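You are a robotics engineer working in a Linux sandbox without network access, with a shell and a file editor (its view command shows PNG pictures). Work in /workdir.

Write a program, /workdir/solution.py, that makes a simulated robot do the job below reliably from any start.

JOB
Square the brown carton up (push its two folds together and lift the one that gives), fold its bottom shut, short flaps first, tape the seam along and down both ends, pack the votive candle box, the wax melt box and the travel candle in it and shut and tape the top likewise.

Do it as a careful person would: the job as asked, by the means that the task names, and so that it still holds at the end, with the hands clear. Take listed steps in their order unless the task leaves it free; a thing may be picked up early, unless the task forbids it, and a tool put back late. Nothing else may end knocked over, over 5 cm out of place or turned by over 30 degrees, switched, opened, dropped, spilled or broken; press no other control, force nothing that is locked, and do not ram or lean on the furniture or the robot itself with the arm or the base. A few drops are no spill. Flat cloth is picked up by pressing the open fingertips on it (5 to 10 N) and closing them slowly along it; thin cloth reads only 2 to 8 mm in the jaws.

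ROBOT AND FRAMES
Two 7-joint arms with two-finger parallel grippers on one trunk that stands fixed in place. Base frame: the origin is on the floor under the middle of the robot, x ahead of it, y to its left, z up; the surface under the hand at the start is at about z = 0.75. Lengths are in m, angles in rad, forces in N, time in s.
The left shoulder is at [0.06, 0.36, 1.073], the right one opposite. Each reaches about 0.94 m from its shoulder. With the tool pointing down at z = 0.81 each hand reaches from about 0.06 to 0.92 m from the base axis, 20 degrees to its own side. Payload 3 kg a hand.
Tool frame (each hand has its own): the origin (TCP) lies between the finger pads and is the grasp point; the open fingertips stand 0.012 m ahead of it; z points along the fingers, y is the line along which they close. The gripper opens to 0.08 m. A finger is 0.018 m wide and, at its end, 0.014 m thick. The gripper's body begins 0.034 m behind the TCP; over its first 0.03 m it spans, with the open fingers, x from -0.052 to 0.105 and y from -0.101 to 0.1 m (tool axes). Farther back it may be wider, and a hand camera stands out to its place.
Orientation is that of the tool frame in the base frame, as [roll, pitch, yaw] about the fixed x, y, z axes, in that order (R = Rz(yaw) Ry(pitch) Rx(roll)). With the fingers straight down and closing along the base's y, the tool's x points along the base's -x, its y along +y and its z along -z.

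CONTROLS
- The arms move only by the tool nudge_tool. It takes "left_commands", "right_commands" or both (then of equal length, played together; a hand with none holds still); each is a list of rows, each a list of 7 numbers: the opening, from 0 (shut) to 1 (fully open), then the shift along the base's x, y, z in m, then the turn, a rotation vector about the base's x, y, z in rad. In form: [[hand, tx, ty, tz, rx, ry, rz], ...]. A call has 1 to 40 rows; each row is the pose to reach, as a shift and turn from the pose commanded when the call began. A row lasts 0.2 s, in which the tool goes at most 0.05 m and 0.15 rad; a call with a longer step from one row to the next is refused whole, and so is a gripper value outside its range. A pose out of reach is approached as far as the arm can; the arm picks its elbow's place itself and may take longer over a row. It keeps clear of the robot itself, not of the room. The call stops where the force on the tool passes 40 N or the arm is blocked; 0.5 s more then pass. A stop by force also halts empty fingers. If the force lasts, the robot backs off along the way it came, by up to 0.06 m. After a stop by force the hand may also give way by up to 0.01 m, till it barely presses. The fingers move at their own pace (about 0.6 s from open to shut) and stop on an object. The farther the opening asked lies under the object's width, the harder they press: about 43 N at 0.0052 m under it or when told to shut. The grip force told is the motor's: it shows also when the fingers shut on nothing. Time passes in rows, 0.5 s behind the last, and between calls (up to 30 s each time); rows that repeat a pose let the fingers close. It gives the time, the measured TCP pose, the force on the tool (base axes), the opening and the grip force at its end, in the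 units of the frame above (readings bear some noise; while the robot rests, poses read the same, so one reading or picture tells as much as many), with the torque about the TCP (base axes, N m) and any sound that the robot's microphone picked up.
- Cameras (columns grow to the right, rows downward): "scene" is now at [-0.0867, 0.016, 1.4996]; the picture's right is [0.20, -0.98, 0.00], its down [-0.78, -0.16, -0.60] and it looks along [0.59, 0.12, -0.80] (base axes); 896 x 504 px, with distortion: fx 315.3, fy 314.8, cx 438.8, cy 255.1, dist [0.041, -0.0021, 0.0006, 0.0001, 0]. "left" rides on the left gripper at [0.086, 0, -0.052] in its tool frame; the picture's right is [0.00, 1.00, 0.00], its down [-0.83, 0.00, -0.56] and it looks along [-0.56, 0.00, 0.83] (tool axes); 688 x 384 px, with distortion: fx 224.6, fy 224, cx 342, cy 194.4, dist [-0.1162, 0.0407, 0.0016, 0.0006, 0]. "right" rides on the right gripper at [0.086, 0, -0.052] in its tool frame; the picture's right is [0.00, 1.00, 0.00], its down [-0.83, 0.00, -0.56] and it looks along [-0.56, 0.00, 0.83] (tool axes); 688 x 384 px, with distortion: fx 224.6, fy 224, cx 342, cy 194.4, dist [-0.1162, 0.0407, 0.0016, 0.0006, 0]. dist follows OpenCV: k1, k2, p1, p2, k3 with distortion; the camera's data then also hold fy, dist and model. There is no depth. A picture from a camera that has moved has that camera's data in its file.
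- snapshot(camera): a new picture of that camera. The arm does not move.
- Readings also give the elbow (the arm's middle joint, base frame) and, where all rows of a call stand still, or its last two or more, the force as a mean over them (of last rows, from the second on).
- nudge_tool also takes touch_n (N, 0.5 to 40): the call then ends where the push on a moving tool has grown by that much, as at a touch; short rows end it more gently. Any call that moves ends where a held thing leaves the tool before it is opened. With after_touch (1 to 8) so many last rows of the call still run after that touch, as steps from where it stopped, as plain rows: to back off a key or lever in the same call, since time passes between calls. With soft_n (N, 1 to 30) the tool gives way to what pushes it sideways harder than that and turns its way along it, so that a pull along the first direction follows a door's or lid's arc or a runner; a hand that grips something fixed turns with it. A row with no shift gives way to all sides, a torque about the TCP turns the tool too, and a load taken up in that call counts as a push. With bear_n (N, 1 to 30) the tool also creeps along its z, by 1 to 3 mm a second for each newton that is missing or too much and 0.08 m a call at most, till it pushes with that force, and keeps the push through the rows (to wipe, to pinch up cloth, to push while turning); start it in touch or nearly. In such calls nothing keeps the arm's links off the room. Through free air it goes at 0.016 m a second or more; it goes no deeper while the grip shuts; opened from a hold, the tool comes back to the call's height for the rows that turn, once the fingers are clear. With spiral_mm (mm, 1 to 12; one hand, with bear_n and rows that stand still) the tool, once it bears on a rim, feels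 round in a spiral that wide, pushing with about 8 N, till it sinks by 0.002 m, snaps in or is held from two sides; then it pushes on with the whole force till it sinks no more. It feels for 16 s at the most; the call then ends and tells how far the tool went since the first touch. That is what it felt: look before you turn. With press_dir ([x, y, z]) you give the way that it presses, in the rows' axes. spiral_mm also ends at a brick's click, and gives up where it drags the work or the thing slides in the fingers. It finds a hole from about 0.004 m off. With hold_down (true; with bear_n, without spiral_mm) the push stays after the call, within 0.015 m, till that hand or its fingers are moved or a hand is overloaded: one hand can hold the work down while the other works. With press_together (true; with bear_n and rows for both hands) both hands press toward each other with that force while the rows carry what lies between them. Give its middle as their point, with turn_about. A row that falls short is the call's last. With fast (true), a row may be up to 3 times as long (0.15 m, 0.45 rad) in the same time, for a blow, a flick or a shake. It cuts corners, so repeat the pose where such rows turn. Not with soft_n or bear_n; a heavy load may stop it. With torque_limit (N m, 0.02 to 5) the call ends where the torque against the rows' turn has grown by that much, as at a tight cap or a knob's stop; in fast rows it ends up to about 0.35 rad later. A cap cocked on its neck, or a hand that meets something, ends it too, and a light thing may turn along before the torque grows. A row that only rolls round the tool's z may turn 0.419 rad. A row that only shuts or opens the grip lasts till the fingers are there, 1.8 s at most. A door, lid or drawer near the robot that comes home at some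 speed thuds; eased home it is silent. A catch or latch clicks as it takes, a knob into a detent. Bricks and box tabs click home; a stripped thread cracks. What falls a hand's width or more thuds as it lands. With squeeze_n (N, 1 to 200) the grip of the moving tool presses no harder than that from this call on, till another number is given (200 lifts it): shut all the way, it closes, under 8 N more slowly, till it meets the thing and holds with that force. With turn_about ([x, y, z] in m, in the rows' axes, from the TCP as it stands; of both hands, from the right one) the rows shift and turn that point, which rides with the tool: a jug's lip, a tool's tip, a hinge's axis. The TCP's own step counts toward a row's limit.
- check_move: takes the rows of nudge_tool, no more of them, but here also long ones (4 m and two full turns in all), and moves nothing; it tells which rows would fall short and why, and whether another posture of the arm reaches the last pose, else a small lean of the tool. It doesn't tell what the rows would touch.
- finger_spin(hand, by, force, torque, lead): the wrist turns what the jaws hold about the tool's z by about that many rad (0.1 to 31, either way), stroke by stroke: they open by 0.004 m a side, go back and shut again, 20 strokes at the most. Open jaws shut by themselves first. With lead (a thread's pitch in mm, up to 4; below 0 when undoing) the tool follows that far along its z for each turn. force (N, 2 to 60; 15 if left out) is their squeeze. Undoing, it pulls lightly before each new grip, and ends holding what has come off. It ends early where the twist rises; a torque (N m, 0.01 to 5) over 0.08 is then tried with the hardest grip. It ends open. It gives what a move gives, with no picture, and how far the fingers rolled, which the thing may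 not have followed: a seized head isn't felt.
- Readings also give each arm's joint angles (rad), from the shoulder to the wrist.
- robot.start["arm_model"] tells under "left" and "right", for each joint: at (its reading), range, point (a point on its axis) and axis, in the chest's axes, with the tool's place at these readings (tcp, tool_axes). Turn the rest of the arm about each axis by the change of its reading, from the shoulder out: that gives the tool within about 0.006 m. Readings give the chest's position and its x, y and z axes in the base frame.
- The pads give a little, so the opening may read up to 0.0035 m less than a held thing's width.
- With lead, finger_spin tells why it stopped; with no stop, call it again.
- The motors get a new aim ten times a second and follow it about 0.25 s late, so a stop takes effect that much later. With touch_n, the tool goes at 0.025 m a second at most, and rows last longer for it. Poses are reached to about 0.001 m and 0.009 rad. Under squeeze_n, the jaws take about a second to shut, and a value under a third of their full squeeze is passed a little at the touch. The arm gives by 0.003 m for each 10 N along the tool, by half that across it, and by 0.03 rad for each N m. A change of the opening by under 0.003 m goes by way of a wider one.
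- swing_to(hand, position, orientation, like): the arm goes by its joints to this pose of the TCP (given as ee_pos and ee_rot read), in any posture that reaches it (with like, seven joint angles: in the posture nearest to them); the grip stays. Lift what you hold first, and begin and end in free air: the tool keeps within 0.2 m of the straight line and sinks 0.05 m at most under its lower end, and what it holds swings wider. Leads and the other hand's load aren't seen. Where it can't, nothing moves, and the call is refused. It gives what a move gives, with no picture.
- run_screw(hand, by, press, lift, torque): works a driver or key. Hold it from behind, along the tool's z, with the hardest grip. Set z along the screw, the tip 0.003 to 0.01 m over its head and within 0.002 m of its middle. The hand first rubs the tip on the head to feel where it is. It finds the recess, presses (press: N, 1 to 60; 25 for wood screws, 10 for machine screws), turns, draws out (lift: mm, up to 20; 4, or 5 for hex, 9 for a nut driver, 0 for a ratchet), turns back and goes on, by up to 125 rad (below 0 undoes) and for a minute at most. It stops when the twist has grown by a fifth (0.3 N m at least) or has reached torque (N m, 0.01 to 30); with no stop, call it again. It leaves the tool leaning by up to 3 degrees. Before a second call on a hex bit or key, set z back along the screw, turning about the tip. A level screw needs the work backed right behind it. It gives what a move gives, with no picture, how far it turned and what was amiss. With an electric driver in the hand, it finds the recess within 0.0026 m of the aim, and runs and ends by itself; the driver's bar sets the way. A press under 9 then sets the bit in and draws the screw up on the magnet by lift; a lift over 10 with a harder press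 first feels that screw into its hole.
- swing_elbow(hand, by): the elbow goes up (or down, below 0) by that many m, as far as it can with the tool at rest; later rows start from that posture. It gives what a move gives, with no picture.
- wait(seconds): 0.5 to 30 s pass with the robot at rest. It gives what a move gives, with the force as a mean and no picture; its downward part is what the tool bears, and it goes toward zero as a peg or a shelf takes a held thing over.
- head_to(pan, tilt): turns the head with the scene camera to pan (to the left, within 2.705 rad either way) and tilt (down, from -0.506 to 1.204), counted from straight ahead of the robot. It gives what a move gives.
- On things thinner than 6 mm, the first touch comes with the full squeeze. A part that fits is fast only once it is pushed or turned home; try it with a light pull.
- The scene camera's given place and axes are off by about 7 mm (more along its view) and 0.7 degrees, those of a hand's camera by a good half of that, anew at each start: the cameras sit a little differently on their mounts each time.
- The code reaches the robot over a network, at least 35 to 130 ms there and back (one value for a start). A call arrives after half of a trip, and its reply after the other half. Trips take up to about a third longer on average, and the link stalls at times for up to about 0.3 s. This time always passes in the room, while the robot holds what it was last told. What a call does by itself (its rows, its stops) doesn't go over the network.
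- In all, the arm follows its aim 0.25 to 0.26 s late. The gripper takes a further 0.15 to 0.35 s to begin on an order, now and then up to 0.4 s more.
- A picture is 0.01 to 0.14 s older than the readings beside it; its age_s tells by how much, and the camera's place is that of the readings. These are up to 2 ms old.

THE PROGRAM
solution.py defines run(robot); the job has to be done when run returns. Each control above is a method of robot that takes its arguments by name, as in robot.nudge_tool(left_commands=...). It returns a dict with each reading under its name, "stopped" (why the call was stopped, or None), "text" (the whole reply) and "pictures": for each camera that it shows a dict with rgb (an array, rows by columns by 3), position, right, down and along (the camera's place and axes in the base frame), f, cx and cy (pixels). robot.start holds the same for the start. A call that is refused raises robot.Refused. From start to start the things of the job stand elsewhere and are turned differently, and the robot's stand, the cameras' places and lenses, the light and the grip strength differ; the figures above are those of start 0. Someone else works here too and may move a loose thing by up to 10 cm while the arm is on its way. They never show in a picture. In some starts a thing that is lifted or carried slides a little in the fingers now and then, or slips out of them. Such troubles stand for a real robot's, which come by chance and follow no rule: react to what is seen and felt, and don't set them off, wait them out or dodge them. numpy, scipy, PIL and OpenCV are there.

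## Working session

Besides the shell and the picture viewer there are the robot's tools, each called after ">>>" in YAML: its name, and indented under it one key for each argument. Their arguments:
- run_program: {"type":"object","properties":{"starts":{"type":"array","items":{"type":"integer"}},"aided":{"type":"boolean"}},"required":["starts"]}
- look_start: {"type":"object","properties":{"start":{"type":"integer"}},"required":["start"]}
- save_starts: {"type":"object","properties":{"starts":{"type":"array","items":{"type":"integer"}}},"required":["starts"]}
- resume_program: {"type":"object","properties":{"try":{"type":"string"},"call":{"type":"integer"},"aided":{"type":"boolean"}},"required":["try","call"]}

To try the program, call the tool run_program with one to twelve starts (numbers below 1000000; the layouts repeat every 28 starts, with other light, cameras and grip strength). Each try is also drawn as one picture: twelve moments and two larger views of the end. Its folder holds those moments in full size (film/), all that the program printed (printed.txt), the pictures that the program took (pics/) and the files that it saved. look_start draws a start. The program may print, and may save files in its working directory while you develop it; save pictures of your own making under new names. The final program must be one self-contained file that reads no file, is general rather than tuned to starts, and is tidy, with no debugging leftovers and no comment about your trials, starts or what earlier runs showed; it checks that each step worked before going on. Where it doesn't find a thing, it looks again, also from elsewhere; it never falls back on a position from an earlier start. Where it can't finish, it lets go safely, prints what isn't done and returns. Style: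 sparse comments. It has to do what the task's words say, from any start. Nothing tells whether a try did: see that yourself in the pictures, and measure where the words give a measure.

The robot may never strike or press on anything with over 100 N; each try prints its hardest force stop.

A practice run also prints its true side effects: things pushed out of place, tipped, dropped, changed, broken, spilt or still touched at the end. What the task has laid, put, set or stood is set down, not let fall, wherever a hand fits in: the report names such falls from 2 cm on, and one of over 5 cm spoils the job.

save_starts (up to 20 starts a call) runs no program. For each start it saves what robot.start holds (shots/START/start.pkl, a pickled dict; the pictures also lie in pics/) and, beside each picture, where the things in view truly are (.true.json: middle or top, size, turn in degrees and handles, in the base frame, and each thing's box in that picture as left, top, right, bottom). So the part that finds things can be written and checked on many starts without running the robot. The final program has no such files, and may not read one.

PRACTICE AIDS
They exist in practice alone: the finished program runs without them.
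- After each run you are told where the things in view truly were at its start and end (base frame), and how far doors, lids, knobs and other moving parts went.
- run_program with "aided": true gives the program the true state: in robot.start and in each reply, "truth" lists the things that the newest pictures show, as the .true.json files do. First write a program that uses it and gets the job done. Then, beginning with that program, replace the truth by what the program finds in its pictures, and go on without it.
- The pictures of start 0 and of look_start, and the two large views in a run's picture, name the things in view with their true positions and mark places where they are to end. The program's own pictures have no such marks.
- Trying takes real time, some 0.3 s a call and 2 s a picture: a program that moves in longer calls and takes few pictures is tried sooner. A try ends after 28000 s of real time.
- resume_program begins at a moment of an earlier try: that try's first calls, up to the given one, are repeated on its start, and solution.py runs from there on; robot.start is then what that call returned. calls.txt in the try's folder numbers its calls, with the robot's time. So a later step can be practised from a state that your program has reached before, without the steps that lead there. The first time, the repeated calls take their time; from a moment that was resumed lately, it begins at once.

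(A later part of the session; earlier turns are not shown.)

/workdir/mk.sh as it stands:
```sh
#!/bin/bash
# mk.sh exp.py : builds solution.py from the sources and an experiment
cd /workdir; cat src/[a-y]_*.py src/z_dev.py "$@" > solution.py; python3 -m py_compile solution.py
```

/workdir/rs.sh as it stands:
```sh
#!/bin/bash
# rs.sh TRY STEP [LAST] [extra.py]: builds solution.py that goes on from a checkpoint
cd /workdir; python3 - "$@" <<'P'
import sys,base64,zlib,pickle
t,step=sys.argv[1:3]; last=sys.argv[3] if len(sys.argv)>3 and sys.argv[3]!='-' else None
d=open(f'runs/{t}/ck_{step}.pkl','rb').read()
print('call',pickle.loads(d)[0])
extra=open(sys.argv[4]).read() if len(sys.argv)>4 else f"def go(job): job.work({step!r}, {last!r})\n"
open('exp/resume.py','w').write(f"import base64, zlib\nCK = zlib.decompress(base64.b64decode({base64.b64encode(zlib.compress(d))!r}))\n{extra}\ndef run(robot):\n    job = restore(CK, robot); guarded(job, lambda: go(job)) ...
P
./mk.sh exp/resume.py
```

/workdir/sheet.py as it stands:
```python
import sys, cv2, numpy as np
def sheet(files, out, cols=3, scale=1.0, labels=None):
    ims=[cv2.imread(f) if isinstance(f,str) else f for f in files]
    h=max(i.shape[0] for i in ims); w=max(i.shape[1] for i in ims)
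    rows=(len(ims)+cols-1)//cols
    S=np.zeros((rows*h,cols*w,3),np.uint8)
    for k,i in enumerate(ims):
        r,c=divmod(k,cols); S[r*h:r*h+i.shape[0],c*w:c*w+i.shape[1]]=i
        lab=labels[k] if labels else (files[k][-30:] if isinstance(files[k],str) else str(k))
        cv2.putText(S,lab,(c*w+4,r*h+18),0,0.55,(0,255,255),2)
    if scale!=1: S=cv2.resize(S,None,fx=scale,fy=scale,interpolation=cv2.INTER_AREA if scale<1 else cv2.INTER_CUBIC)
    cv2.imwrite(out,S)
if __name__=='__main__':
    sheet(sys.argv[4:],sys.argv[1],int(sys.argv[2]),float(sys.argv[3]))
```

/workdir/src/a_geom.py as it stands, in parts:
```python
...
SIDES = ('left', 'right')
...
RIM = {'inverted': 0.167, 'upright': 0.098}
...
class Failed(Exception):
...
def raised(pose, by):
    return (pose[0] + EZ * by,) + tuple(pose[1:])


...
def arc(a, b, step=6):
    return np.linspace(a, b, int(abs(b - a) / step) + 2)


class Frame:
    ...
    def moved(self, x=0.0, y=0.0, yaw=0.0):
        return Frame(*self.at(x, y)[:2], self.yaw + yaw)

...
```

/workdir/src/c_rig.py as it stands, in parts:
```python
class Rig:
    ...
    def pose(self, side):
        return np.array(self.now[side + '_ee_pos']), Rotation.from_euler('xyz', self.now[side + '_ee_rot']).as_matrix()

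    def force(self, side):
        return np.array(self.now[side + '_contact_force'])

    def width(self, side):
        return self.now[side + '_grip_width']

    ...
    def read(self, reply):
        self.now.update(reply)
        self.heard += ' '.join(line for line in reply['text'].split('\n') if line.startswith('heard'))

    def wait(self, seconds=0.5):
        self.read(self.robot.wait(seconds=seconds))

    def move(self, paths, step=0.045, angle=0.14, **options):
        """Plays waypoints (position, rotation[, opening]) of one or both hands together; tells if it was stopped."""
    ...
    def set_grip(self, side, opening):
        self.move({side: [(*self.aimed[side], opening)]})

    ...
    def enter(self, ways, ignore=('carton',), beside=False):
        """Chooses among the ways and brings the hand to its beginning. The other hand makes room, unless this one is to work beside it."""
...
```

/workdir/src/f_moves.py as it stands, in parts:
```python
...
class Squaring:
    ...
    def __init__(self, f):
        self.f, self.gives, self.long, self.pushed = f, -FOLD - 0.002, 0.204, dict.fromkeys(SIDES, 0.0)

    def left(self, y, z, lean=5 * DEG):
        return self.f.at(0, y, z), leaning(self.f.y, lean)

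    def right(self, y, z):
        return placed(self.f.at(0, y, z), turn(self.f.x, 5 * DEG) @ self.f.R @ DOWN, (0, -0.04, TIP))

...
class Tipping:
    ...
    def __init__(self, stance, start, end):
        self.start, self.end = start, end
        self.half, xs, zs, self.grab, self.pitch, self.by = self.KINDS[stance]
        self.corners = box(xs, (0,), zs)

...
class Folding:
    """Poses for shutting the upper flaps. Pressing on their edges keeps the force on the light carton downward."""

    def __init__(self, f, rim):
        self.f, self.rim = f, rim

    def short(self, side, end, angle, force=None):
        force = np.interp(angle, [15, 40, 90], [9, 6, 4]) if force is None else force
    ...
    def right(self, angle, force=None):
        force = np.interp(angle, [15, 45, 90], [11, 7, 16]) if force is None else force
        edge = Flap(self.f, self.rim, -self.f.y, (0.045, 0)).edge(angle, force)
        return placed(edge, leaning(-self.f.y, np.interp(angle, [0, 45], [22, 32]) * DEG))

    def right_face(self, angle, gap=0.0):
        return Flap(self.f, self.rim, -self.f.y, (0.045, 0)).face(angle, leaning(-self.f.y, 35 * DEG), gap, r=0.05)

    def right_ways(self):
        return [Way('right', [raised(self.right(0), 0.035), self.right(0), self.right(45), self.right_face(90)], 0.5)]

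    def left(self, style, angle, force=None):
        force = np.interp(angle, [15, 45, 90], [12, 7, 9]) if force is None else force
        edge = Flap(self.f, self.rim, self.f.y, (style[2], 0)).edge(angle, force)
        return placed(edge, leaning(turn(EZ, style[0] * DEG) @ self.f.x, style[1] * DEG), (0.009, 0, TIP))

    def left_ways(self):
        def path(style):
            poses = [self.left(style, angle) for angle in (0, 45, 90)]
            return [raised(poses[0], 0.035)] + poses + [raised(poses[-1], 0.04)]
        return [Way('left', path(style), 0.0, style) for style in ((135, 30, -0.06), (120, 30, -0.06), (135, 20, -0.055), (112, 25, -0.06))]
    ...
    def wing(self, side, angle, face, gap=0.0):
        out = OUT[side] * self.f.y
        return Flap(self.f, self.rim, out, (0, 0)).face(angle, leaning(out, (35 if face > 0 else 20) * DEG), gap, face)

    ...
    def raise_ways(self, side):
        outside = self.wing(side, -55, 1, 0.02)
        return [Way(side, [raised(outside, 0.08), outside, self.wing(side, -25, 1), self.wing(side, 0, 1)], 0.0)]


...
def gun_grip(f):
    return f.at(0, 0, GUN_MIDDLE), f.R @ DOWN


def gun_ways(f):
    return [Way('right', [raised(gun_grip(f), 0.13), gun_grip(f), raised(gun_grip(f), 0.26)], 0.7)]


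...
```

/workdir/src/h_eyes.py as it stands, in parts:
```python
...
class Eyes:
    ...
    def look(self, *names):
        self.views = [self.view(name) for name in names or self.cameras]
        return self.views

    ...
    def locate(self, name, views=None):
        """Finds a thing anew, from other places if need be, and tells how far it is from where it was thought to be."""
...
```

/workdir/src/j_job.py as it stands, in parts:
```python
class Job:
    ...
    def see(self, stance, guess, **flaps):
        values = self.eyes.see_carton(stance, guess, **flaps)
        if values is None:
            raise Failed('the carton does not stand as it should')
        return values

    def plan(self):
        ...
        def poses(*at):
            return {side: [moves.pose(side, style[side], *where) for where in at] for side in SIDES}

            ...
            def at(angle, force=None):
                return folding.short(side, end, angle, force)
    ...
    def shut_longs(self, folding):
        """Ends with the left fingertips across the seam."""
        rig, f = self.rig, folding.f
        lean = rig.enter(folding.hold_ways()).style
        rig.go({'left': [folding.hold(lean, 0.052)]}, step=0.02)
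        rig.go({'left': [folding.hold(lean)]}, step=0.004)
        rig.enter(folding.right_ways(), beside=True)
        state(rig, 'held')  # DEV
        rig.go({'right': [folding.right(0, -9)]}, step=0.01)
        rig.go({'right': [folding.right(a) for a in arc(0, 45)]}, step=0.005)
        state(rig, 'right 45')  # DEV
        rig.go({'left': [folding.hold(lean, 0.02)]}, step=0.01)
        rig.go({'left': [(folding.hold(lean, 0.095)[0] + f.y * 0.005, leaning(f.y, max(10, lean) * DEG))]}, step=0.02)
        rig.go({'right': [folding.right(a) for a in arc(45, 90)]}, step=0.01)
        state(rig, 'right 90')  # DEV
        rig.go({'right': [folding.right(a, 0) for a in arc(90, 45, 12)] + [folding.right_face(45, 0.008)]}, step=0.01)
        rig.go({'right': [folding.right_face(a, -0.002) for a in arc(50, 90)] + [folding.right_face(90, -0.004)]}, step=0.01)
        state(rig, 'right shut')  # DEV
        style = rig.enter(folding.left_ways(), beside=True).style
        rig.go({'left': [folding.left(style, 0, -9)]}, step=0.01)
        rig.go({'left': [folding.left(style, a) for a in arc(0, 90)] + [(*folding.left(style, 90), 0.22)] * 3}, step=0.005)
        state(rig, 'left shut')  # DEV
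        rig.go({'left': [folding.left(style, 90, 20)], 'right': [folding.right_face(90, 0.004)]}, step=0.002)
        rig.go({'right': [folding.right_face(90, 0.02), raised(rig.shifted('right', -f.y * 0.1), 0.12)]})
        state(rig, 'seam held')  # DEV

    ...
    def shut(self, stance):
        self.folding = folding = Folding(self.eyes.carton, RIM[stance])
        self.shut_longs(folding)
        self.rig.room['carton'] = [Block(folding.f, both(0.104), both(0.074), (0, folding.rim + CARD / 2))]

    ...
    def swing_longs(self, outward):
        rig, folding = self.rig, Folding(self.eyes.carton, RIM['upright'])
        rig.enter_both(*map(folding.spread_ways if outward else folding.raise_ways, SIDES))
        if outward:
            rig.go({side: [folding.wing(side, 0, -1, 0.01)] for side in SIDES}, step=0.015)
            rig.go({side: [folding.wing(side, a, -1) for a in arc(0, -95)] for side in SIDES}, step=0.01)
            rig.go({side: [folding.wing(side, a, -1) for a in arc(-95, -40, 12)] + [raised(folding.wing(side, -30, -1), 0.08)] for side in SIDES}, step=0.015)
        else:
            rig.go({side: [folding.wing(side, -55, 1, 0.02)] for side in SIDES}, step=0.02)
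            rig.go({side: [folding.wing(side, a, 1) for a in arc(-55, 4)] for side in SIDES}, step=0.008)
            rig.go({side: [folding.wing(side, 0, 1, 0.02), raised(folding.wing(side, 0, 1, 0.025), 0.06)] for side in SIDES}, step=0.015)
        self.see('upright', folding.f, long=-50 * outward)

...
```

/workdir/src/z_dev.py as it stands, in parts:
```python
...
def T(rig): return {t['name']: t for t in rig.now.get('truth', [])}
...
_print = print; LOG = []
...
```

```bash
cd /workdir; sed -n '1,/== gun1/p' runs/050_start8/log.txt | cut -c1-170 | grep -v "^[0-9]* \(opened\|right\|left\|on short\|short\|seam\|set down\|carried\)"; ls runs/050_start8/pics | grep right.png | tr '\n' ' '; ls runs/050_start9/pics | grep right.png | tr '\n' ' '
```

```text
== survey call 0 t 0
13 SEE tape (0.6240, -0.1824, 4.7) err -9,-0,-0.3 [wax  n50 a0.66 f0.63 m0.84; trav n48 a0.96 f0.96 m0.88; all n1859 a0.92 f0.92]
13 SEE voti (0.5228, 0.4441, 73.3) err -1,0,0.3 []
13 SEE wax  (0.7655, 0.3598, 39.8) err -1,1,-0.2 []
13 SEE trav (0.7277, 0.4820, 10.8) err -1,1,-0.0 []
13 SEE flat (0.6429, 0.1275, -30.6) err -1,0,0.0 v [] sq2
table (0.4538, 0.6492, -0.5) leaflets [(0.8753, 0.1385, 0.5), (0.8428, -0.6272, 0.5)] clutter [(0.52, -0.86, 0.79, -0.5), (0.56, -0.48, 0.74, -0.38)]
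mounts [-5  2  8  3 -8 -6] [ 3 -2 -4 -5 -1 -1] [ 4 -1  4 -5 -1  0]
== plan call 5 t 13
site (0.5700, 0.0550, 3.0) turning (0.5700, 0.0550, 3.0)
== lay call 5 t 13
flat (0.6429, 0.1275, -30.6) to (0.5984, 0.0865, 0.0)
42 SEE flat (0.6430, 0.1271, -31.0) err -1,-0,-0.3 v [flat n555 a0.91 f0.90] sq2
59 pressed {'left': 0.0038114999999999994, 'right': 0.001848} L 1,2,4 R -2,-2,6 sq2 
62 dragged L 1,3,4 R 1,1,6 sq2 
70 SEE flat (0.5950, 0.0933, 0.4) err -0,0,-0.5 v [flat n556 a0.87 f0.87] sq2
== square call 26 t 70
84 pushed -0.1697 0.1997 L 1,20,0 R -1,-19,1 sq2 
100 creased L 0,-1,0 R 0,-3,11 sq135 
111 SEE tube (0.5957, 0.0893, 0.1) err -1,-0,-0.7 v 4 -2 3 0 -2 [tube n295 a0.86 f0.62] sq86
== stand call 46 t 111
132 clasped -0.0041 [(-32, 52), (-56, 52)] L 1,8,0 R 0,-9,0 sq90 @2,0,0.2
156 SEE inverted (0.5696, 0.0555, 92.7) err -2,-0,-1.0 v 0 1 0 0 0 [inve n231 a0.80 f0.48] sq89
== swivel call 67 t 156
169 pinched right 0.0032 L 0,0,0 R 0,0,0 sq88 @-1,-2,0.1
176 moved L 0,1,0 R -2,0,3 sq83 @7,-1,-0.2
184 SEE inverted (0.5753, 0.0551, 3.0) err -2,1,0.4 v 7 1 0 -1 0 [inve n239 a0.87 f0.51] sq83
== fold1 call 83 t 184
207 SEE inverted (0.5751, 0.0571, 1.8) err -3,0,0.1 v 3 -2 0 50 50 [inve n261 a0.94 f0.50] Bl54 Br54 sq87
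== shut1 call 97 t 207
219 held L 0,0,4 R 0,-1,0 Bl91 Br90 sq87 @12,0,-1.5
== gun1 call 118 t 254
000_right.png 006_right.png 012_right.png 032_right.png 057_right.png 083_right.png 101_right.png 117_right.png 143_right.png 148_right.png 151_right.png 190_right.png 195_right.png 000_right.png 006_right.png 012_right.png 028_right.png 053_right.png 080_right.png 098_right.png 115_right.png 142_right.png 147_right.png 150_right.png 167_right.png 
```

```bash
cd /workdir; P=runs/050_start; ls ${P}7/pics | grep right.png | tr '\n' ' '; python3 sheet.py v/a.png 3 0.9 ${P}7/pics/135_right.png ${P}7/pics/138_right.png ${P}7/pics/170_right.png ${P}8/pics/151_right.png ${P}8/pics/190_right.png ${P}8/pics/195_right.png ${P}9/pics/147_right.png ${P}9/pics/150_right.png ${P}9/pics/167_right.png
```

```text
000_right.png 006_right.png 012_right.png 040_right.png 068_right.png 087_right.png 104_right.png 130_right.png 135_right.png 138_right.png 170_right.png 176_right.png 182_right.png 204_right.png 223_right.png 235_right.png 238_right.png 258_right.png 278_right.png 301_right.png 311_right.png 325_right.png 349_right.png 
```

View /workdir/v/a.png

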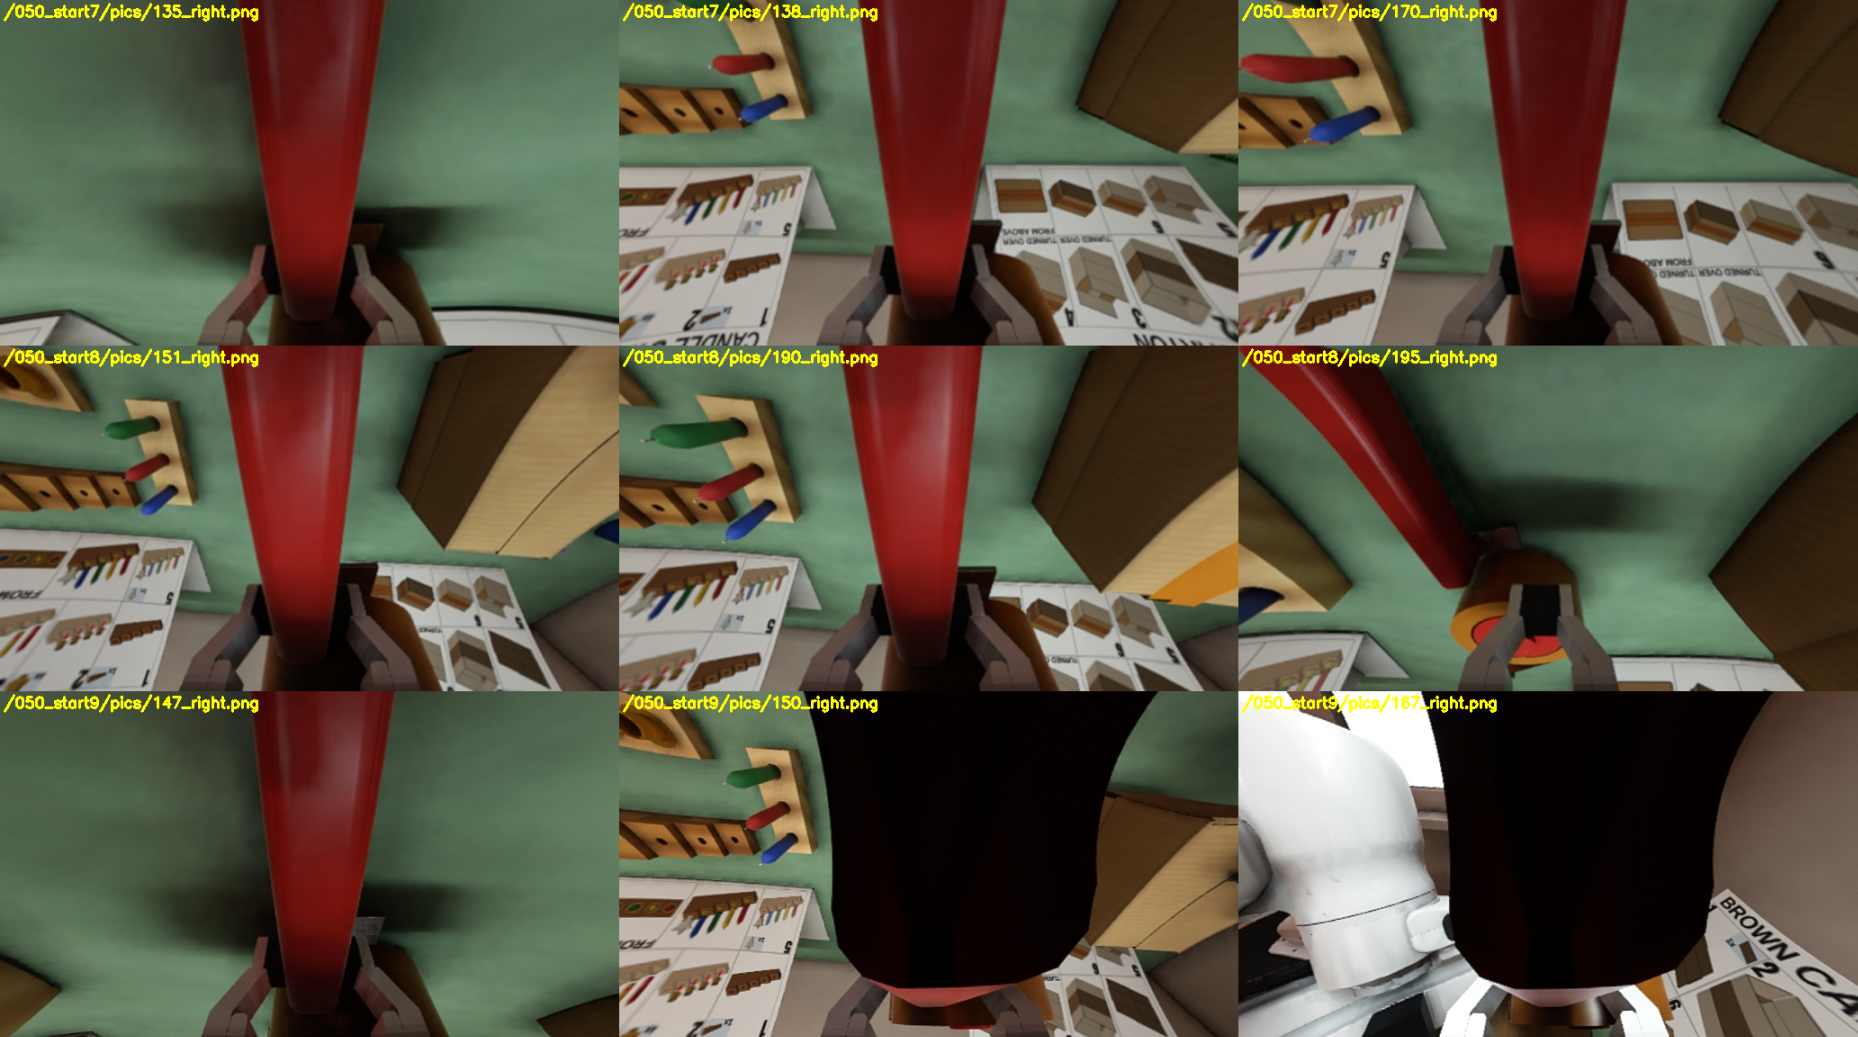

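```bash
cd /workdir; python3 - <<'E'
import re
s=open('src/f_moves.py').read()
s=s.replace('''    def __init__(self, f, rim):
        self.f, self.rim = f, rim

    def short(''','''    def __init__(self, f, rim, angles=(0, 0, 0, 0)):
        self.f, self.rim, self.start = f, rim, dict(zip(('left', 'right', 1, -1), angles))

    def short(''')
s=s.replace('''[raised(self.right(0), 0.035), self.right(0), self.right(45), self.right_face(90)], 0.5)]''','''[raised(first, 0.035), first, self.right(45), self.right_face(90)], 0.5)]''')
s=s.replace('''    def right_ways(self):
''','''    def right_ways(self):
        first = self.right(self.start['right'])
''')
s=s.replace("for angle in (0, 45, 90)]\n            return [raised(poses[0], 0.035)]","for angle in (self.start['left'], 45, 90)]\n            return [raised(poses[0], 0.035)]")
s=s.replace("self.wing(side, -25, 1), self.wing(side, 0, 1)], 0.0)]","self.wing(side, -25, 1), self.wing(side, 16, 1)], 0.0)]")
open('src/f_moves.py','w').write(s)
s=open('src/j_job.py').read()
s=s.replace('''            raise Failed('the carton does not stand as it should')
        return values''','''            raise Failed('the carton does not stand as it should')
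        self.flaps = values[1:]
        return values''')
s=s.replace("folding.right(0, -9)","folding.right(folding.start['right'], -9)").replace("[folding.right(a) for a in arc(0, 45)]","[folding.right(a) for a in arc(folding.start['right'], 45)]")
s=s.replace("folding.left(style, 0, -9)","folding.left(style, folding.start['left'], -9)").replace("[folding.left(style, a) for a in arc(0, 90)]","[folding.left(style, a) for a in arc(folding.start['left'], 90)]")
s=s.replace("self.folding = folding = Folding(self.eyes.carton, RIM[stance])","self.folding = folding = Folding(self.eyes.carton, RIM[stance], self.flaps)")
s=s.replace("for a in arc(-55, 4)] for side in SIDES}, step=0.008)","for a in arc(-55, 16)] for side in SIDES}, step=0.008)")
open('src/j_job.py','w').write(s)
E
./rs.sh 050_start7 raise
```

```text
call 269
```

>>> resume_program:
  try: "050_start7"
  call: 269
  aided: true

```text
start 7: the program ran to its end; ended at 682 s after 96 calls; force stops 2, the hardest at 56 N; side effects: none; picture: runs/051_start7/film.png
truly, at the start (base frame, m): brown carton middle [0.476, 0.155, 0.752], turned -85.0 degrees; votive candle box middle [0.67, 0.336, 0.77], turned 17.0 degrees; brown carton inside top [0.434, 0.151, 0.823], turned -85.0 degrees; wax melt box middle [0.447, 0.321, 0.764], turned 153.0 degrees; travel candle middle [0.531, 0.444, 0.77], turned 160.0 degrees; brown carton back wall middle [0.488, 0.015, 0.761], turned to 178.0 degrees (shut 90.0, open 0.0); brown carton back bottom flap middle [0.405, 0.008, 0.761], turned to 0.0 degrees (shut 90.0, open 0.0); brown carton back top flap middle [0.572, 0.022, 0.761], turned to 0.0 degrees (shut 90.0, open 0.0); brown carton left wall middle [0.474, 0.185, 0.758], turned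 to 2.0 degrees (shut 90.0, open 0.0); brown carton front bottom flap middle [0.393, 0.148, 0.752], turned to 0.0 degrees (shut 90.0, open 0.0); brown carton front top flap middle [0.56, 0.162, 0.752], turned to 0.0 degrees (shut 90.0, open 0.0); brown carton left bottom flap middle [0.394, 0.178, 0.758], turned to 0.0 degrees (shut 90.0, open 0.0); brown carton left top flap middle [0.553, 0.191, 0.758], turned to 0.0 degrees (shut 90.0, open 0.0); red tape gun middle [0.655, -0.218, 0.779], turned 0.0 degrees; carton leaflet middle [0.834, 0.085, 0.883], turned -90.0 degrees
truly, at the end (base frame, m): brown carton middle [0.518, 0.011, 0.8], turned -177.0 degrees; votive candle box middle [0.673, 0.328, 0.77], turned 16.0 degrees; brown carton back top flap middle [0.506, 0.119, 0.848], turned to 90.3 degrees (shut 90.0, open 0.0); brown carton front top flap middle [0.516, 0.047, 0.848], turned to 90.3 degrees (shut 90.0, open 0.0); brown carton right top flap middle [0.445, 0.081, 0.844], turned to 90.0 degrees (shut 90.0, open 0.0); brown carton back wall middle [0.504, 0.154, 0.8], turned to 92.7 degrees (shut 90.0, open 0.0); brown carton left top flap middle [0.577, 0.085, 0.844], turned to 90.0 degrees (shut 90.0, open 0.0); brown carton right wall middle [0.409, 0.078, 0.8], turned to 87.3 degrees (shut 90.0, open 0.0); red tape gun middle [0.656, -0.217, 0.779], turned 0.0 degrees; carton leaflet middle [0.834, 0.085, 0.883], turned -90.0 degrees
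truly, parts that move: brown carton back wall turns from 90 (shut) to 0 (open) degrees: 178 at the start, 45 to 178 on the way, 92.7 at the end; brown carton back bottom flap turns from 90 (shut) to 0 (open) degrees: 0 at the start, -1.5 to 90.3 on the way, 90 at the end; brown carton back top flap turns from 90 (shut) to 0 (open) degrees: 0 at the start, -93.8 to 90.3 on the way, 90.3 at the end; brown carton left wall turns from 90 (shut) to 0 (open) degrees: 2 at the start, 2 to 135 on the way, 87.3 at the end; brown carton front bottom flap turns from 90 (shut) to 0 (open) degrees: 0 at the start, -1.7 to 90.4 on the way, 90 at the end; brown carton front top flap turns from 90 (shut) to 0 (open) degrees: 0 at the start, -92.2 to 90.4 on the way, 90.3 at the end; brown carton left bottom flap turns from 90 (shut) to 0 (open) degrees: 0 at the start, 0 to 106.2 on the way, 89.7 at the end; brown carton left top flap turns from 90 (shut) to 0 (open) degrees: 0 at the start, -2.2 to 109.9 on the way, 90 at the end
676 SEE tape (0.6212, -0.2348, -0.3) err -7,-1,-0.3 [tape n185 a0.88 f0.87]
681 SEE upright (0.5100, 0.0827, 3.1) err -1,0,0.3 v -2 90 86 89 90 [upri n415 a0.85 f0.85] Bf90 Tf90 Tk90 Tl90 Tr90 sq87
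DONE
```

View /workdir/runs/051_start7/film.png

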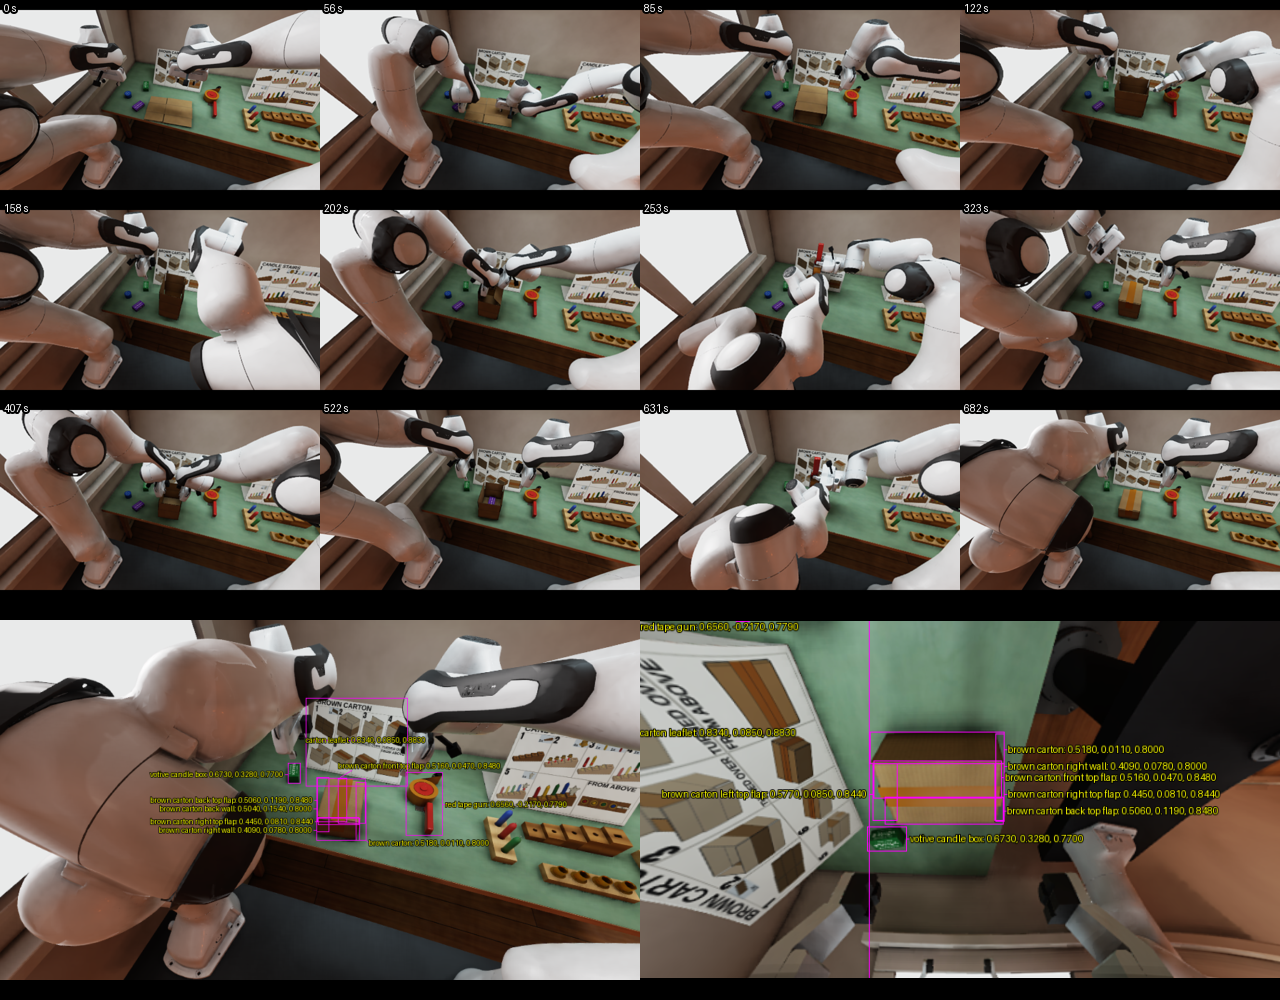

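```bash
cd /workdir; cat runs/051_start7/log.txt | cut -c1-190
```

```text
== raise call 269 t 505
522 SEE upright (0.5081, 0.0806, 1.8) err -1,-1,-0.1 v -2 -4 0 0 2 [upri n285 a0.92 f0.70] B= Tk-4 sq87
== fold2 call 279 t 522
528 on short L 1,2,21 R 1,0,0 Bk90 Bl90 Tk-4 sq87 @1,1,0.1
532 short L -3,0,8 R 0,0,0 Bk90 Bl90 Tk-4 Tl110 sq87 @3,4,0.4
538 on short L -1,8,28 R 0,0,0 Bk90 Bl90 Tk-4 Tl56 sq87 @5,4,0.1
542 short L -1,-1,10 R 0,0,-1 Bk90 Bl90 Tk-5 Tl69 Tr111 sq87 @5,0,0.4
547 SEE upright (0.5103, 0.0806, 2.6) err -1,-1,0.0 v -3 -4 0 50 50 [upri n336 a0.85 f0.74] Bl90 Tk-4 Tl56 Tr57 sq87
== shut2 call 293 t 547
558 held L 0,0,5 R 0,0,0 Bl90 Tk-4 Tl105 Tr102 sq87 @0,1,0.3
563 right 45 L 0,0,5 R 1,-1,3 Bl90 Tf46 Tk-4 Tl105 Tr102 sq87 @0,1,0.3
568 right 90 L 0,0,0 R -4,-5,20 Bl90 Tf90 Tk-4 Tl90 Tr90 sq87 @0,1,0.3
574 right shut L 0,-1,0 R 1,1,8 Bl90 Tf90 Tk-4 Tl90 Tr90 sq87 @-0,2,0.5
590 left shut L -1,-1,6 R -2,-1,8 Bl90 Tf90 Tk90 Tl90 Tr90 sq87 @-0,2,0.2
594 seam held L -4,-1,17 R 0,0,0 Bl90 Tf90 Tk90 Tl90 Tr90 sq87 @-0,2,0.2
== gun2 call 314 t 594
598 SEE tape (0.6232, -0.2346, -0.1) err -5,-1,-0.1 [tape n198 a0.93 f0.93]
609 gun 0.0219 39.9 L -4,-1,19 R 0,-1,-5 Tf90 Tk90 Tl90 Tr90 sq87 @-0,2,3.0
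== tape2 call 324 t 609
617 behind (91, 38) L -4,-1,19 R 0,0,-4 Tf90 Tk90 Tl90 Tr90 sq87 @0,2,2.6
622 far wall -0.0042 rest [ 1.1  0.9 -3.7] L -3,-2,18 R 6,0,-4 Tf90 Tk90 Tl90 Tr90 sq87 @0,2,2.6
627 top -0.0040 rips 4 L -4,-1,19 R 0,0,4 Tf90 Tk90 Tl90 Tr90 sq87 @0,2,2.6
630 middle rips 7 L -3,-1,18 R 1,0,3 Tf90 Tk90 Tl90 Tr90 sq87 @0,2,2.6
640 pinned L -1,0,10 R 0,-1,3 Tf90 Tk90 Tl90 Tr90 sq87 @0,2,2.6
654 rounded L -1,-1,10 R -1,0,-5 Tf90 Tk90 Tl90 Tr90 sq87 @0,2,2.6
657 near wall 0.0038 L -1,0,9 R -4,-2,-3 Tf90 Tk90 Tl90 Tr90 sq87 @0,2,2.6
660 down rips 16 L -1,1,10 R -2,1,-4 Tf90 Tk90 Tl90 Tr90 sq87 @1,2,3.0
662 cut 48 True L 0,-1,10 R -1,0,-5 Tf90 Tk90 Tl90 Tr90 sq87 @1,2,3.0
  TEXT 665 ['heard: snap']
== back2 call 352 t 665
676 SEE tape (0.6212, -0.2348, -0.3) err -7,-1,-0.3 [tape n185 a0.88 f0.87]
681 SEE upright (0.5100, 0.0827, 3.1) err -1,0,0.3 v -2 90 86 89 90 [upri n415 a0.85 f0.85] Bf90 Tf90 Tk90 Tl90 Tr90 sq87
DONE
== end call 365 t 681
```

```bash
cd /workdir; paste <(sed -n '200,272p' runs/050_start7/calls.txt) <(sed -n '200,272p' runs/051_start7/calls.txt) | awk 'NR%4==0' | cut -c1-200; ls runs/051_start7/pics | tr '\n' ' '; ls runs/051_start7/film;  P=runs/050_start7/pics; python3 sheet.py v/a.png 3 0.9 $P/255_left.png $P/275_left.png $P/295_left.png $P/309_scene.png $P/310_left.png $(ls runs/051_start7/pics/*_left.png | head -1)
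```

```text
203 416.7 s snapshot	203 416.7 s snapshot
207 417.4 s snapshot	207 417.4 s snapshot
211 423.0 s nudge_tool	211 422.9 s nudge_tool
215 429.8 s nudge_tool	215 429.6 s nudge_tool
219 436.2 s nudge_tool	219 435.9 s nudge_tool
223 442.2 s nudge_tool	223 442.7 s nudge_tool
227 442.6 s snapshot	227 443.1 s snapshot
231 448.1 s nudge_tool	231 448.5 s nudge_tool
235 454.8 s nudge_tool	235 455.5 s nudge_tool
239 460.9 s nudge_tool	239 461.7 s nudge_tool
243 466.8 s nudge_tool	243 467.8 s nudge_tool
247 467.2 s snapshot	247 468.2 s snapshot
251 480.2 s nudge_tool	251 481.0 s nudge_tool
255 487.2 s nudge_tool	255 488.2 s nudge_tool
259 495.0 s nudge_tool	259 496.1 s nudge_tool
263 501.0 s nudge_tool	263 502.2 s nudge_tool
267 505.3 s snapshot	267 506.4 s snapshot
271 509.5 s nudge_tool	271 510.8 s nudge_tool
307_right.json 307_right.png 315_scene.json 315_scene.png 316_left.json 316_left.png 317_right.json 317_right.png 329_scene.json 329_scene.png 330_left.json 330_left.png 331_right.json 331_right.png 355_right.json 355_right.png 356_scene.json 356_scene.png 360_right.json 360_right.png 363_right.json 363_right.png 395_right.json 395_right.png 400_right.json 400_right.png 401_scene.json 401_scene.png 404_scene.json 404_scene.png 405_left.json 405_left.png 406_right.json 406_right.png 00_0s.png
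01_56s.png
02_85s.png
03_122s.png
04_158s.png
05_202s.png
06_253s.png
07_323s.png
08_407s.png
09_522s.png
10_631s.png
11_682s.png
```

View /workdir/v/a.png

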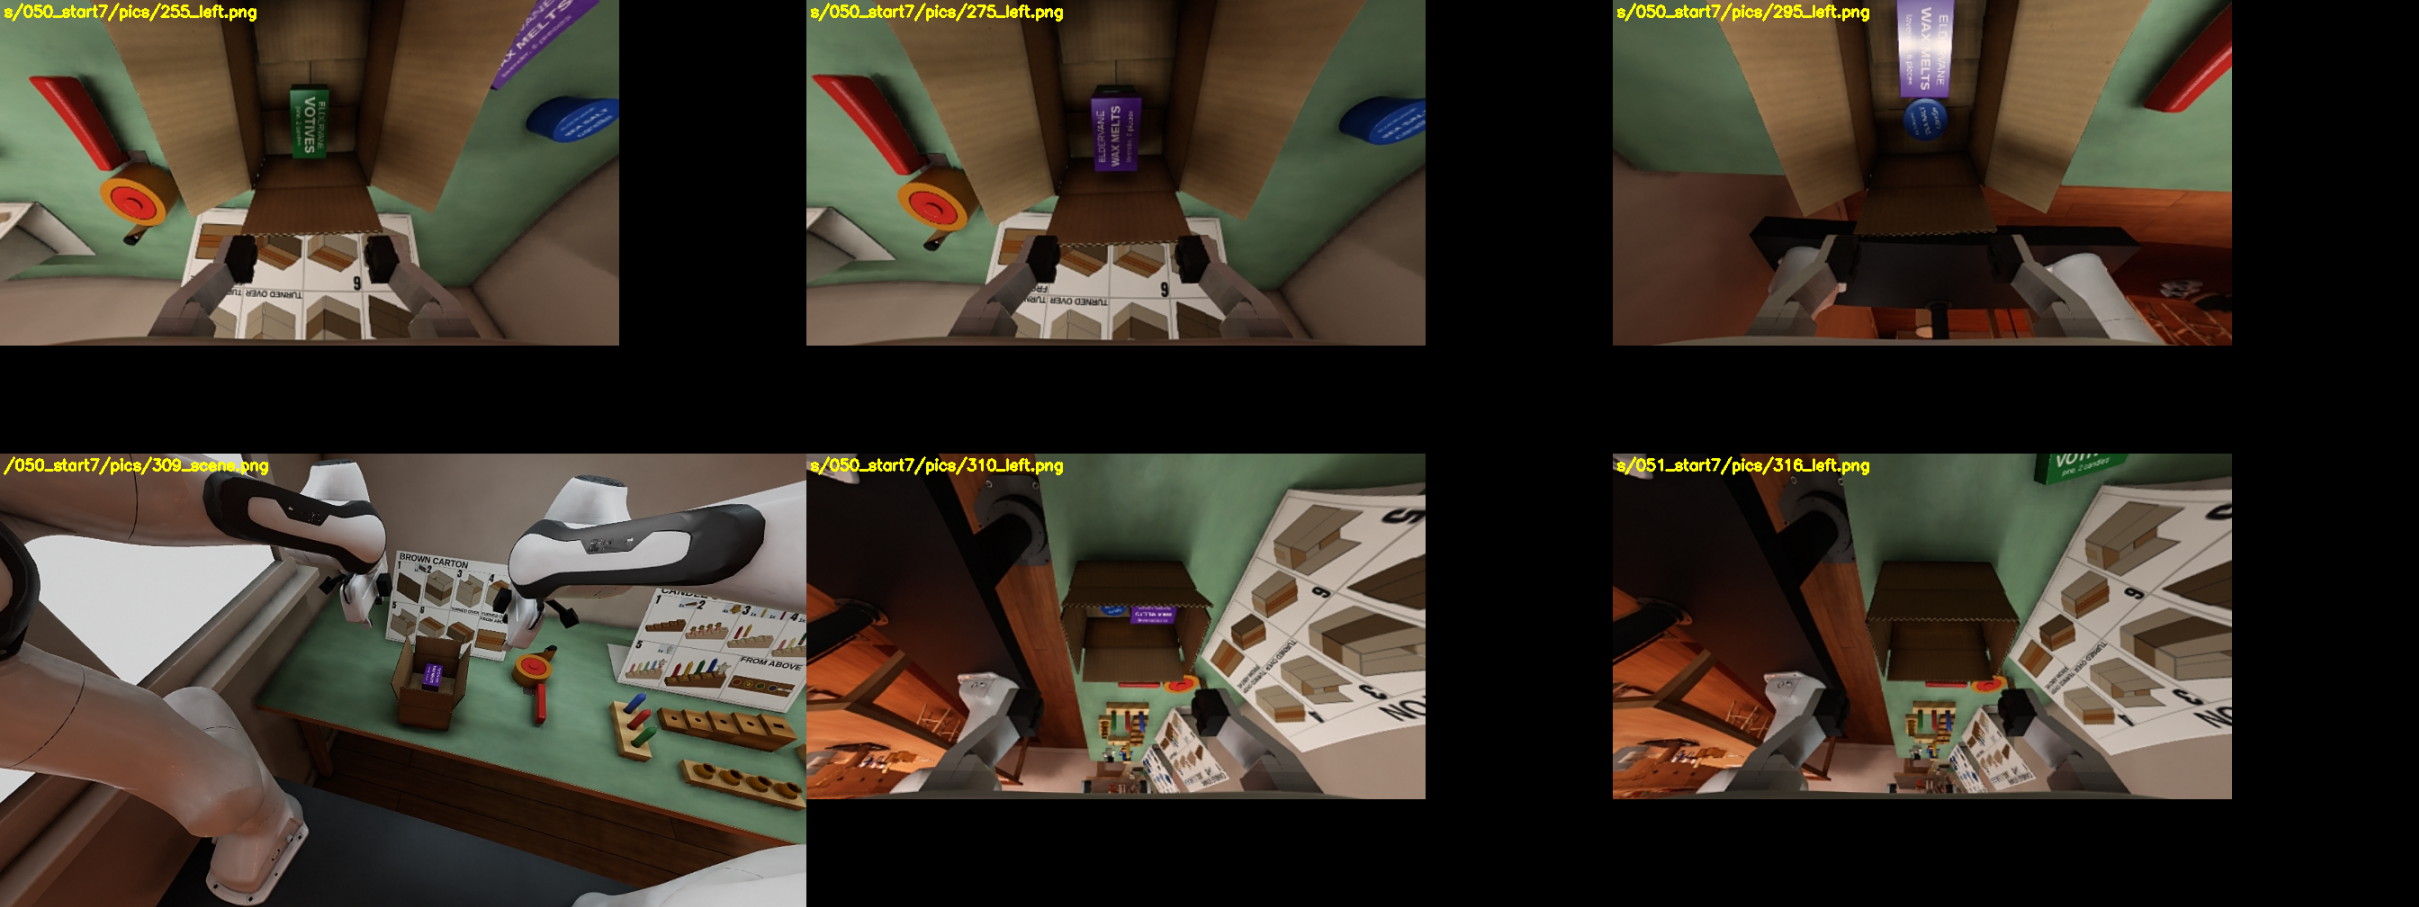

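```bash
cd /workdir; cat > exp/x.py <<'E'
def go(job):
    rig, eyes = job.rig, job.eyes
    rig.enter(gun_ways(eyes.at['tape gun']), ('tape gun',), beside=True)
    eyes.locate('tape gun', eyes.look('right', 'scene'))
    f = eyes.at['tape gun']
    def tell(tag):
        rig.wait(); t = T(rig).get('red tape gun')
        R = rig.pose('right')[1]
        _print(tag, 'F', np.round(rig.force('right') @ R, 1), 'T', np.round(np.array(rig.now['right_torque']) @ R, 2), rig.width('right'), rig.now['right_grip_force'], t and {k: v for k, v in t.items() if k in ('centre', 'yaw', 'tilt', 'size')})
    for dx in (0.0, 0.006):
        take = gun_grip(f.moved(dx))
        rig.go({'right': [raised(take, 0.035)]}, step=0.03)
        rig.move({'right': [take]}, step=0.01, touch_n=5)
        tell('down')
        rig.set_grip('right', 0); eyes.look('right'); tell('shut')
        for h in (0.003, 0.008, 0.02, 0.04):
            rig.go({'right': [raised(take, h)]}, step=0.004); eyes.look('right', 'scene'); tell(h)
        rig.go({'right': [take]}, step=0.004); rig.set_grip('right', 0.7)
    _print(T(rig).get('red tape gun'))
E
./rs.sh 050_start9 gun1 - exp/x.py
```

```text
call 116
```

>>> resume_program:
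  try: "050_start9"
  call: 116
  aided: true

```text
start 9: the program ran to its end; ended at 311 s after 53 calls; force stops 0; side effects: pa carton back bottom is still touched; pa carton front bottom is still touched; picture: runs/052_start9/film.png
truly, at the start (base frame, m): brown carton middle [0.44, 0.16, 0.752], turned -90.0 degrees; votive candle box middle [0.43, 0.395, 0.77], turned 58.0 degrees; brown carton inside top [0.398, 0.16, 0.823], turned -90.0 degrees; wax melt box middle [0.338, 0.453, 0.764], turned 93.0 degrees; travel candle middle [0.626, 0.402, 0.77], turned 110.0 degrees; brown carton back wall middle [0.44, 0.02, 0.761], turned to 178.0 degrees (shut 90.0, open 0.0); brown carton back top flap middle [0.524, 0.02, 0.761], turned to 0.0 degrees (shut 90.0, open 0.0); brown carton front top flap middle [0.524, 0.16, 0.752], turned to 0.0 degrees (shut 90.0, open 0.0); brown carton left wall middle [0.44, 0.19, 0.758], turned to 2.0 degrees (shut 90.0, open 0.0); brown carton left top flap middle [0.52, 0.19, 0.758], turned to 0.0 degrees (shut 90.0, open 0.0); brown carton back bottom flap middle [0.356, 0.02, 0.761], turned to 0.0 degrees (shut 90.0, open 0.0); brown carton front bottom flap middle [0.356, 0.16, 0.752], turned to 0.0 degrees (shut 90.0, open 0.0); brown carton left bottom flap middle [0.36, 0.19, 0.758], turned to 0.0 degrees (shut 90.0, open 0.0); carton leaflet middle [0.769, 0.09, 0.883], turned -90.0 degrees; red tape gun middle [0.459, -0.213, 0.779], turned 5.0 degrees
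truly, at the end (base frame, m): brown carton middle [0.477, 0.032, 0.869], turned 2.0 degrees; votive candle box middle [0.43, 0.395, 0.77], turned 58.0 degrees; brown carton inside top [0.475, 0.104, 0.911], turned 2.0 degrees; wax melt box middle [0.338, 0.453, 0.764], turned 93.0 degrees; travel candle middle [0.626, 0.402, 0.77], turned 110.0 degrees; brown carton left bottom flap middle [0.412, 0.1, 0.913], turned to 90.0 degrees (shut 90.0, open 0.0); red tape gun middle [0.459, -0.212, 0.779], turned 6.0 degrees; brown carton front bottom flap middle [0.476, 0.068, 0.917], turned to 90.3 degrees (shut 90.0, open 0.0); brown carton left wall middle [0.376, 0.101, 0.869], turned to 87.2 degrees (shut 90.0, open 0.0); brown carton back bottom flap middle [0.48, 0.14, 0.917], turned to 90.3 degrees (shut 90.0, open 0.0); brown carton back wall middle [0.479, 0.176, 0.869], turned to 92.8 degrees (shut 90.0, open 0.0); brown carton left top flap middle [0.376, 0.101, 0.789], turned to 0.0 degrees (shut 90.0, open 0.0); brown carton front top flap middle [0.477, 0.033, 0.785], turned to 0.3 degrees (shut 90.0, open 0.0); brown carton back top flap middle [0.479, 0.175, 0.785], turned to 1.4 degrees (shut 90.0, open 0.0); candle block middle [0.45, -0.465, 0.765], turned -90.0 degrees; advent candle middle [0.45, -0.465, 0.808], turned 90.0 degrees
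truly, parts that move: brown carton back wall turns from 90 (shut) to 0 (open) degrees: 178 at the start, 45 to 178 on the way, 92.8 at the end; brown carton back top flap turns from 90 (shut) to 0 (open) degrees: 0 at the start, -0.1 to 2.1 on the way, 1.4 at the end; brown carton front top flap turns from 90 (shut) to 0 (open) degrees: 0 at the start, -0.5 to 1.4 on the way, 0.3 at the end; brown carton left wall turns from 90 (shut) to 0 (open) degrees: 2 at the start, 2 to 135 on the way, 87.2 at the end; brown carton left top flap turns from 90 (shut) to 0 (open) degrees: 0 at the start, 0 to 0 on the way, 0 at the end; brown carton back bottom flap turns from 90 (shut) to 0 (open) degrees: 0 at the start, -0.9 to 90.3 on the way, 90.3 at the end; brown carton front bottom flap turns from 90 (shut) to 0 (open) degrees: 0 at the start, -1.8 to 90.4 on the way, 90.3 at the end; brown carton left bottom flap turns from 90 (shut) to 0 (open) degrees: 0 at the start, 0 to 106 on the way, 90 at the end
down F [-0.5 -0.4  0.2] T [ 0.01 -0.01  0.  ] 0.0559 0.0 {'centre': [0.459, -0.213, 0.779], 'size': [0.307, 0.125, 0.058], 'yaw': 5.0, 'tilt': 0}
shut F [-0.8 -0.6  0. ] T [ 0.1  -0.2   0.04] 0.0221 19.9 {'centre': [0.459, -0.212, 0.779], 'size': [0.307, 0.125, 0.058], 'yaw': 5.0, 'tilt': 0}
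0.003 F [-0.1  0.8  3. ] T [0.09 0.24 0.02] 0.0221 20.5 {'centre': [0.459, -0.212, 0.78], 'size': [0.307, 0.125, 0.058], 'yaw': 5.0, 'tilt': 1}
0.008 F [0.1 0.  4.2] T [ 0.06  0.2  -0.01] 0.022 20.0 {'centre': [0.459, -0.212, 0.785], 'size': [0.307, 0.125, 0.058], 'yaw': 5.0, 'tilt': 2}
0.02 F [-0.5  0.6  4.1] T [0.09 0.16 0.03] 0.022 19.9 {'centre': [0.458, -0.212, 0.795], 'size': [0.307, 0.125, 0.058], 'yaw': 5.0, 'tilt': 6}
0.04 F [-0.3 -0.2  4.1] T [0.1  0.14 0.02] 0.022 19.4 {'centre': [0.458, -0.213, 0.81], 'size': [0.307, 0.125, 0.058], 'yaw': 5.0, 'tilt': 12}
down F [-1.   0.6  0. ] T [0.01 0.02 0.01] 0.0558 0.0 {'centre': [0.459, -0.212, 0.779], 'size': [0.307, 0.125, 0.058], 'yaw': 6.0, 'tilt': 0}
shut F [-0.9 -0.2  1. ] T [-0.07  0.16  0.07] 0.022 19.6 {'centre': [0.459, -0.213, 0.779], 'size': [0.307, 0.125, 0.058], 'yaw': 5.0, 'tilt': 0}
0.003 F [ 0.1 -1.1  2.8] T [ 0.07  0.22 -0.01] 0.022 20.0 {'centre': [0.459, -0.213, 0.78], 'size': [0.307, 0.125, 0.058], 'yaw': 6.0, 'tilt': 0}
0.008 F [-0.1  0.5  4.5] T [ 0.14  0.25 -0.  ] 0.022 19.7 {'centre': [0.459, -0.212, 0.786], 'size': [0.307, 0.125, 0.058], 'yaw': 6.0, 'tilt': 1}
0.02 F [-0.6 -0.4  3.9] T [ 0.09  0.23 -0.  ] 0.022 20.0 {'centre': [0.458, -0.212, 0.798], 'size': [0.307, 0.125, 0.058], 'yaw': 6.0, 'tilt': 1}
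0.04 F [-0.5  0.5  4.5] T [0.08 0.24 0.03] 0.022 19.9 {'centre': [0.46, -0.212, 0.817], 'size': [0.307, 0.125, 0.058], 'yaw': 6.0, 'tilt': 1}
{'name': 'red tape gun', 'centre': [0.459, -0.212, 0.779], 'size': [0.307, 0.125, 0.058], 'yaw': 6.0, 'tilt': 0, 'foot_top_z': [0.75, 0.808], 'handles': [[0.368, -0.238, 0.779]]}
266 SEE tape (0.4257, -0.2330, 5.3) err -7,-1,0.3 [tape n217 a0.98 f0.94]
DONE
```

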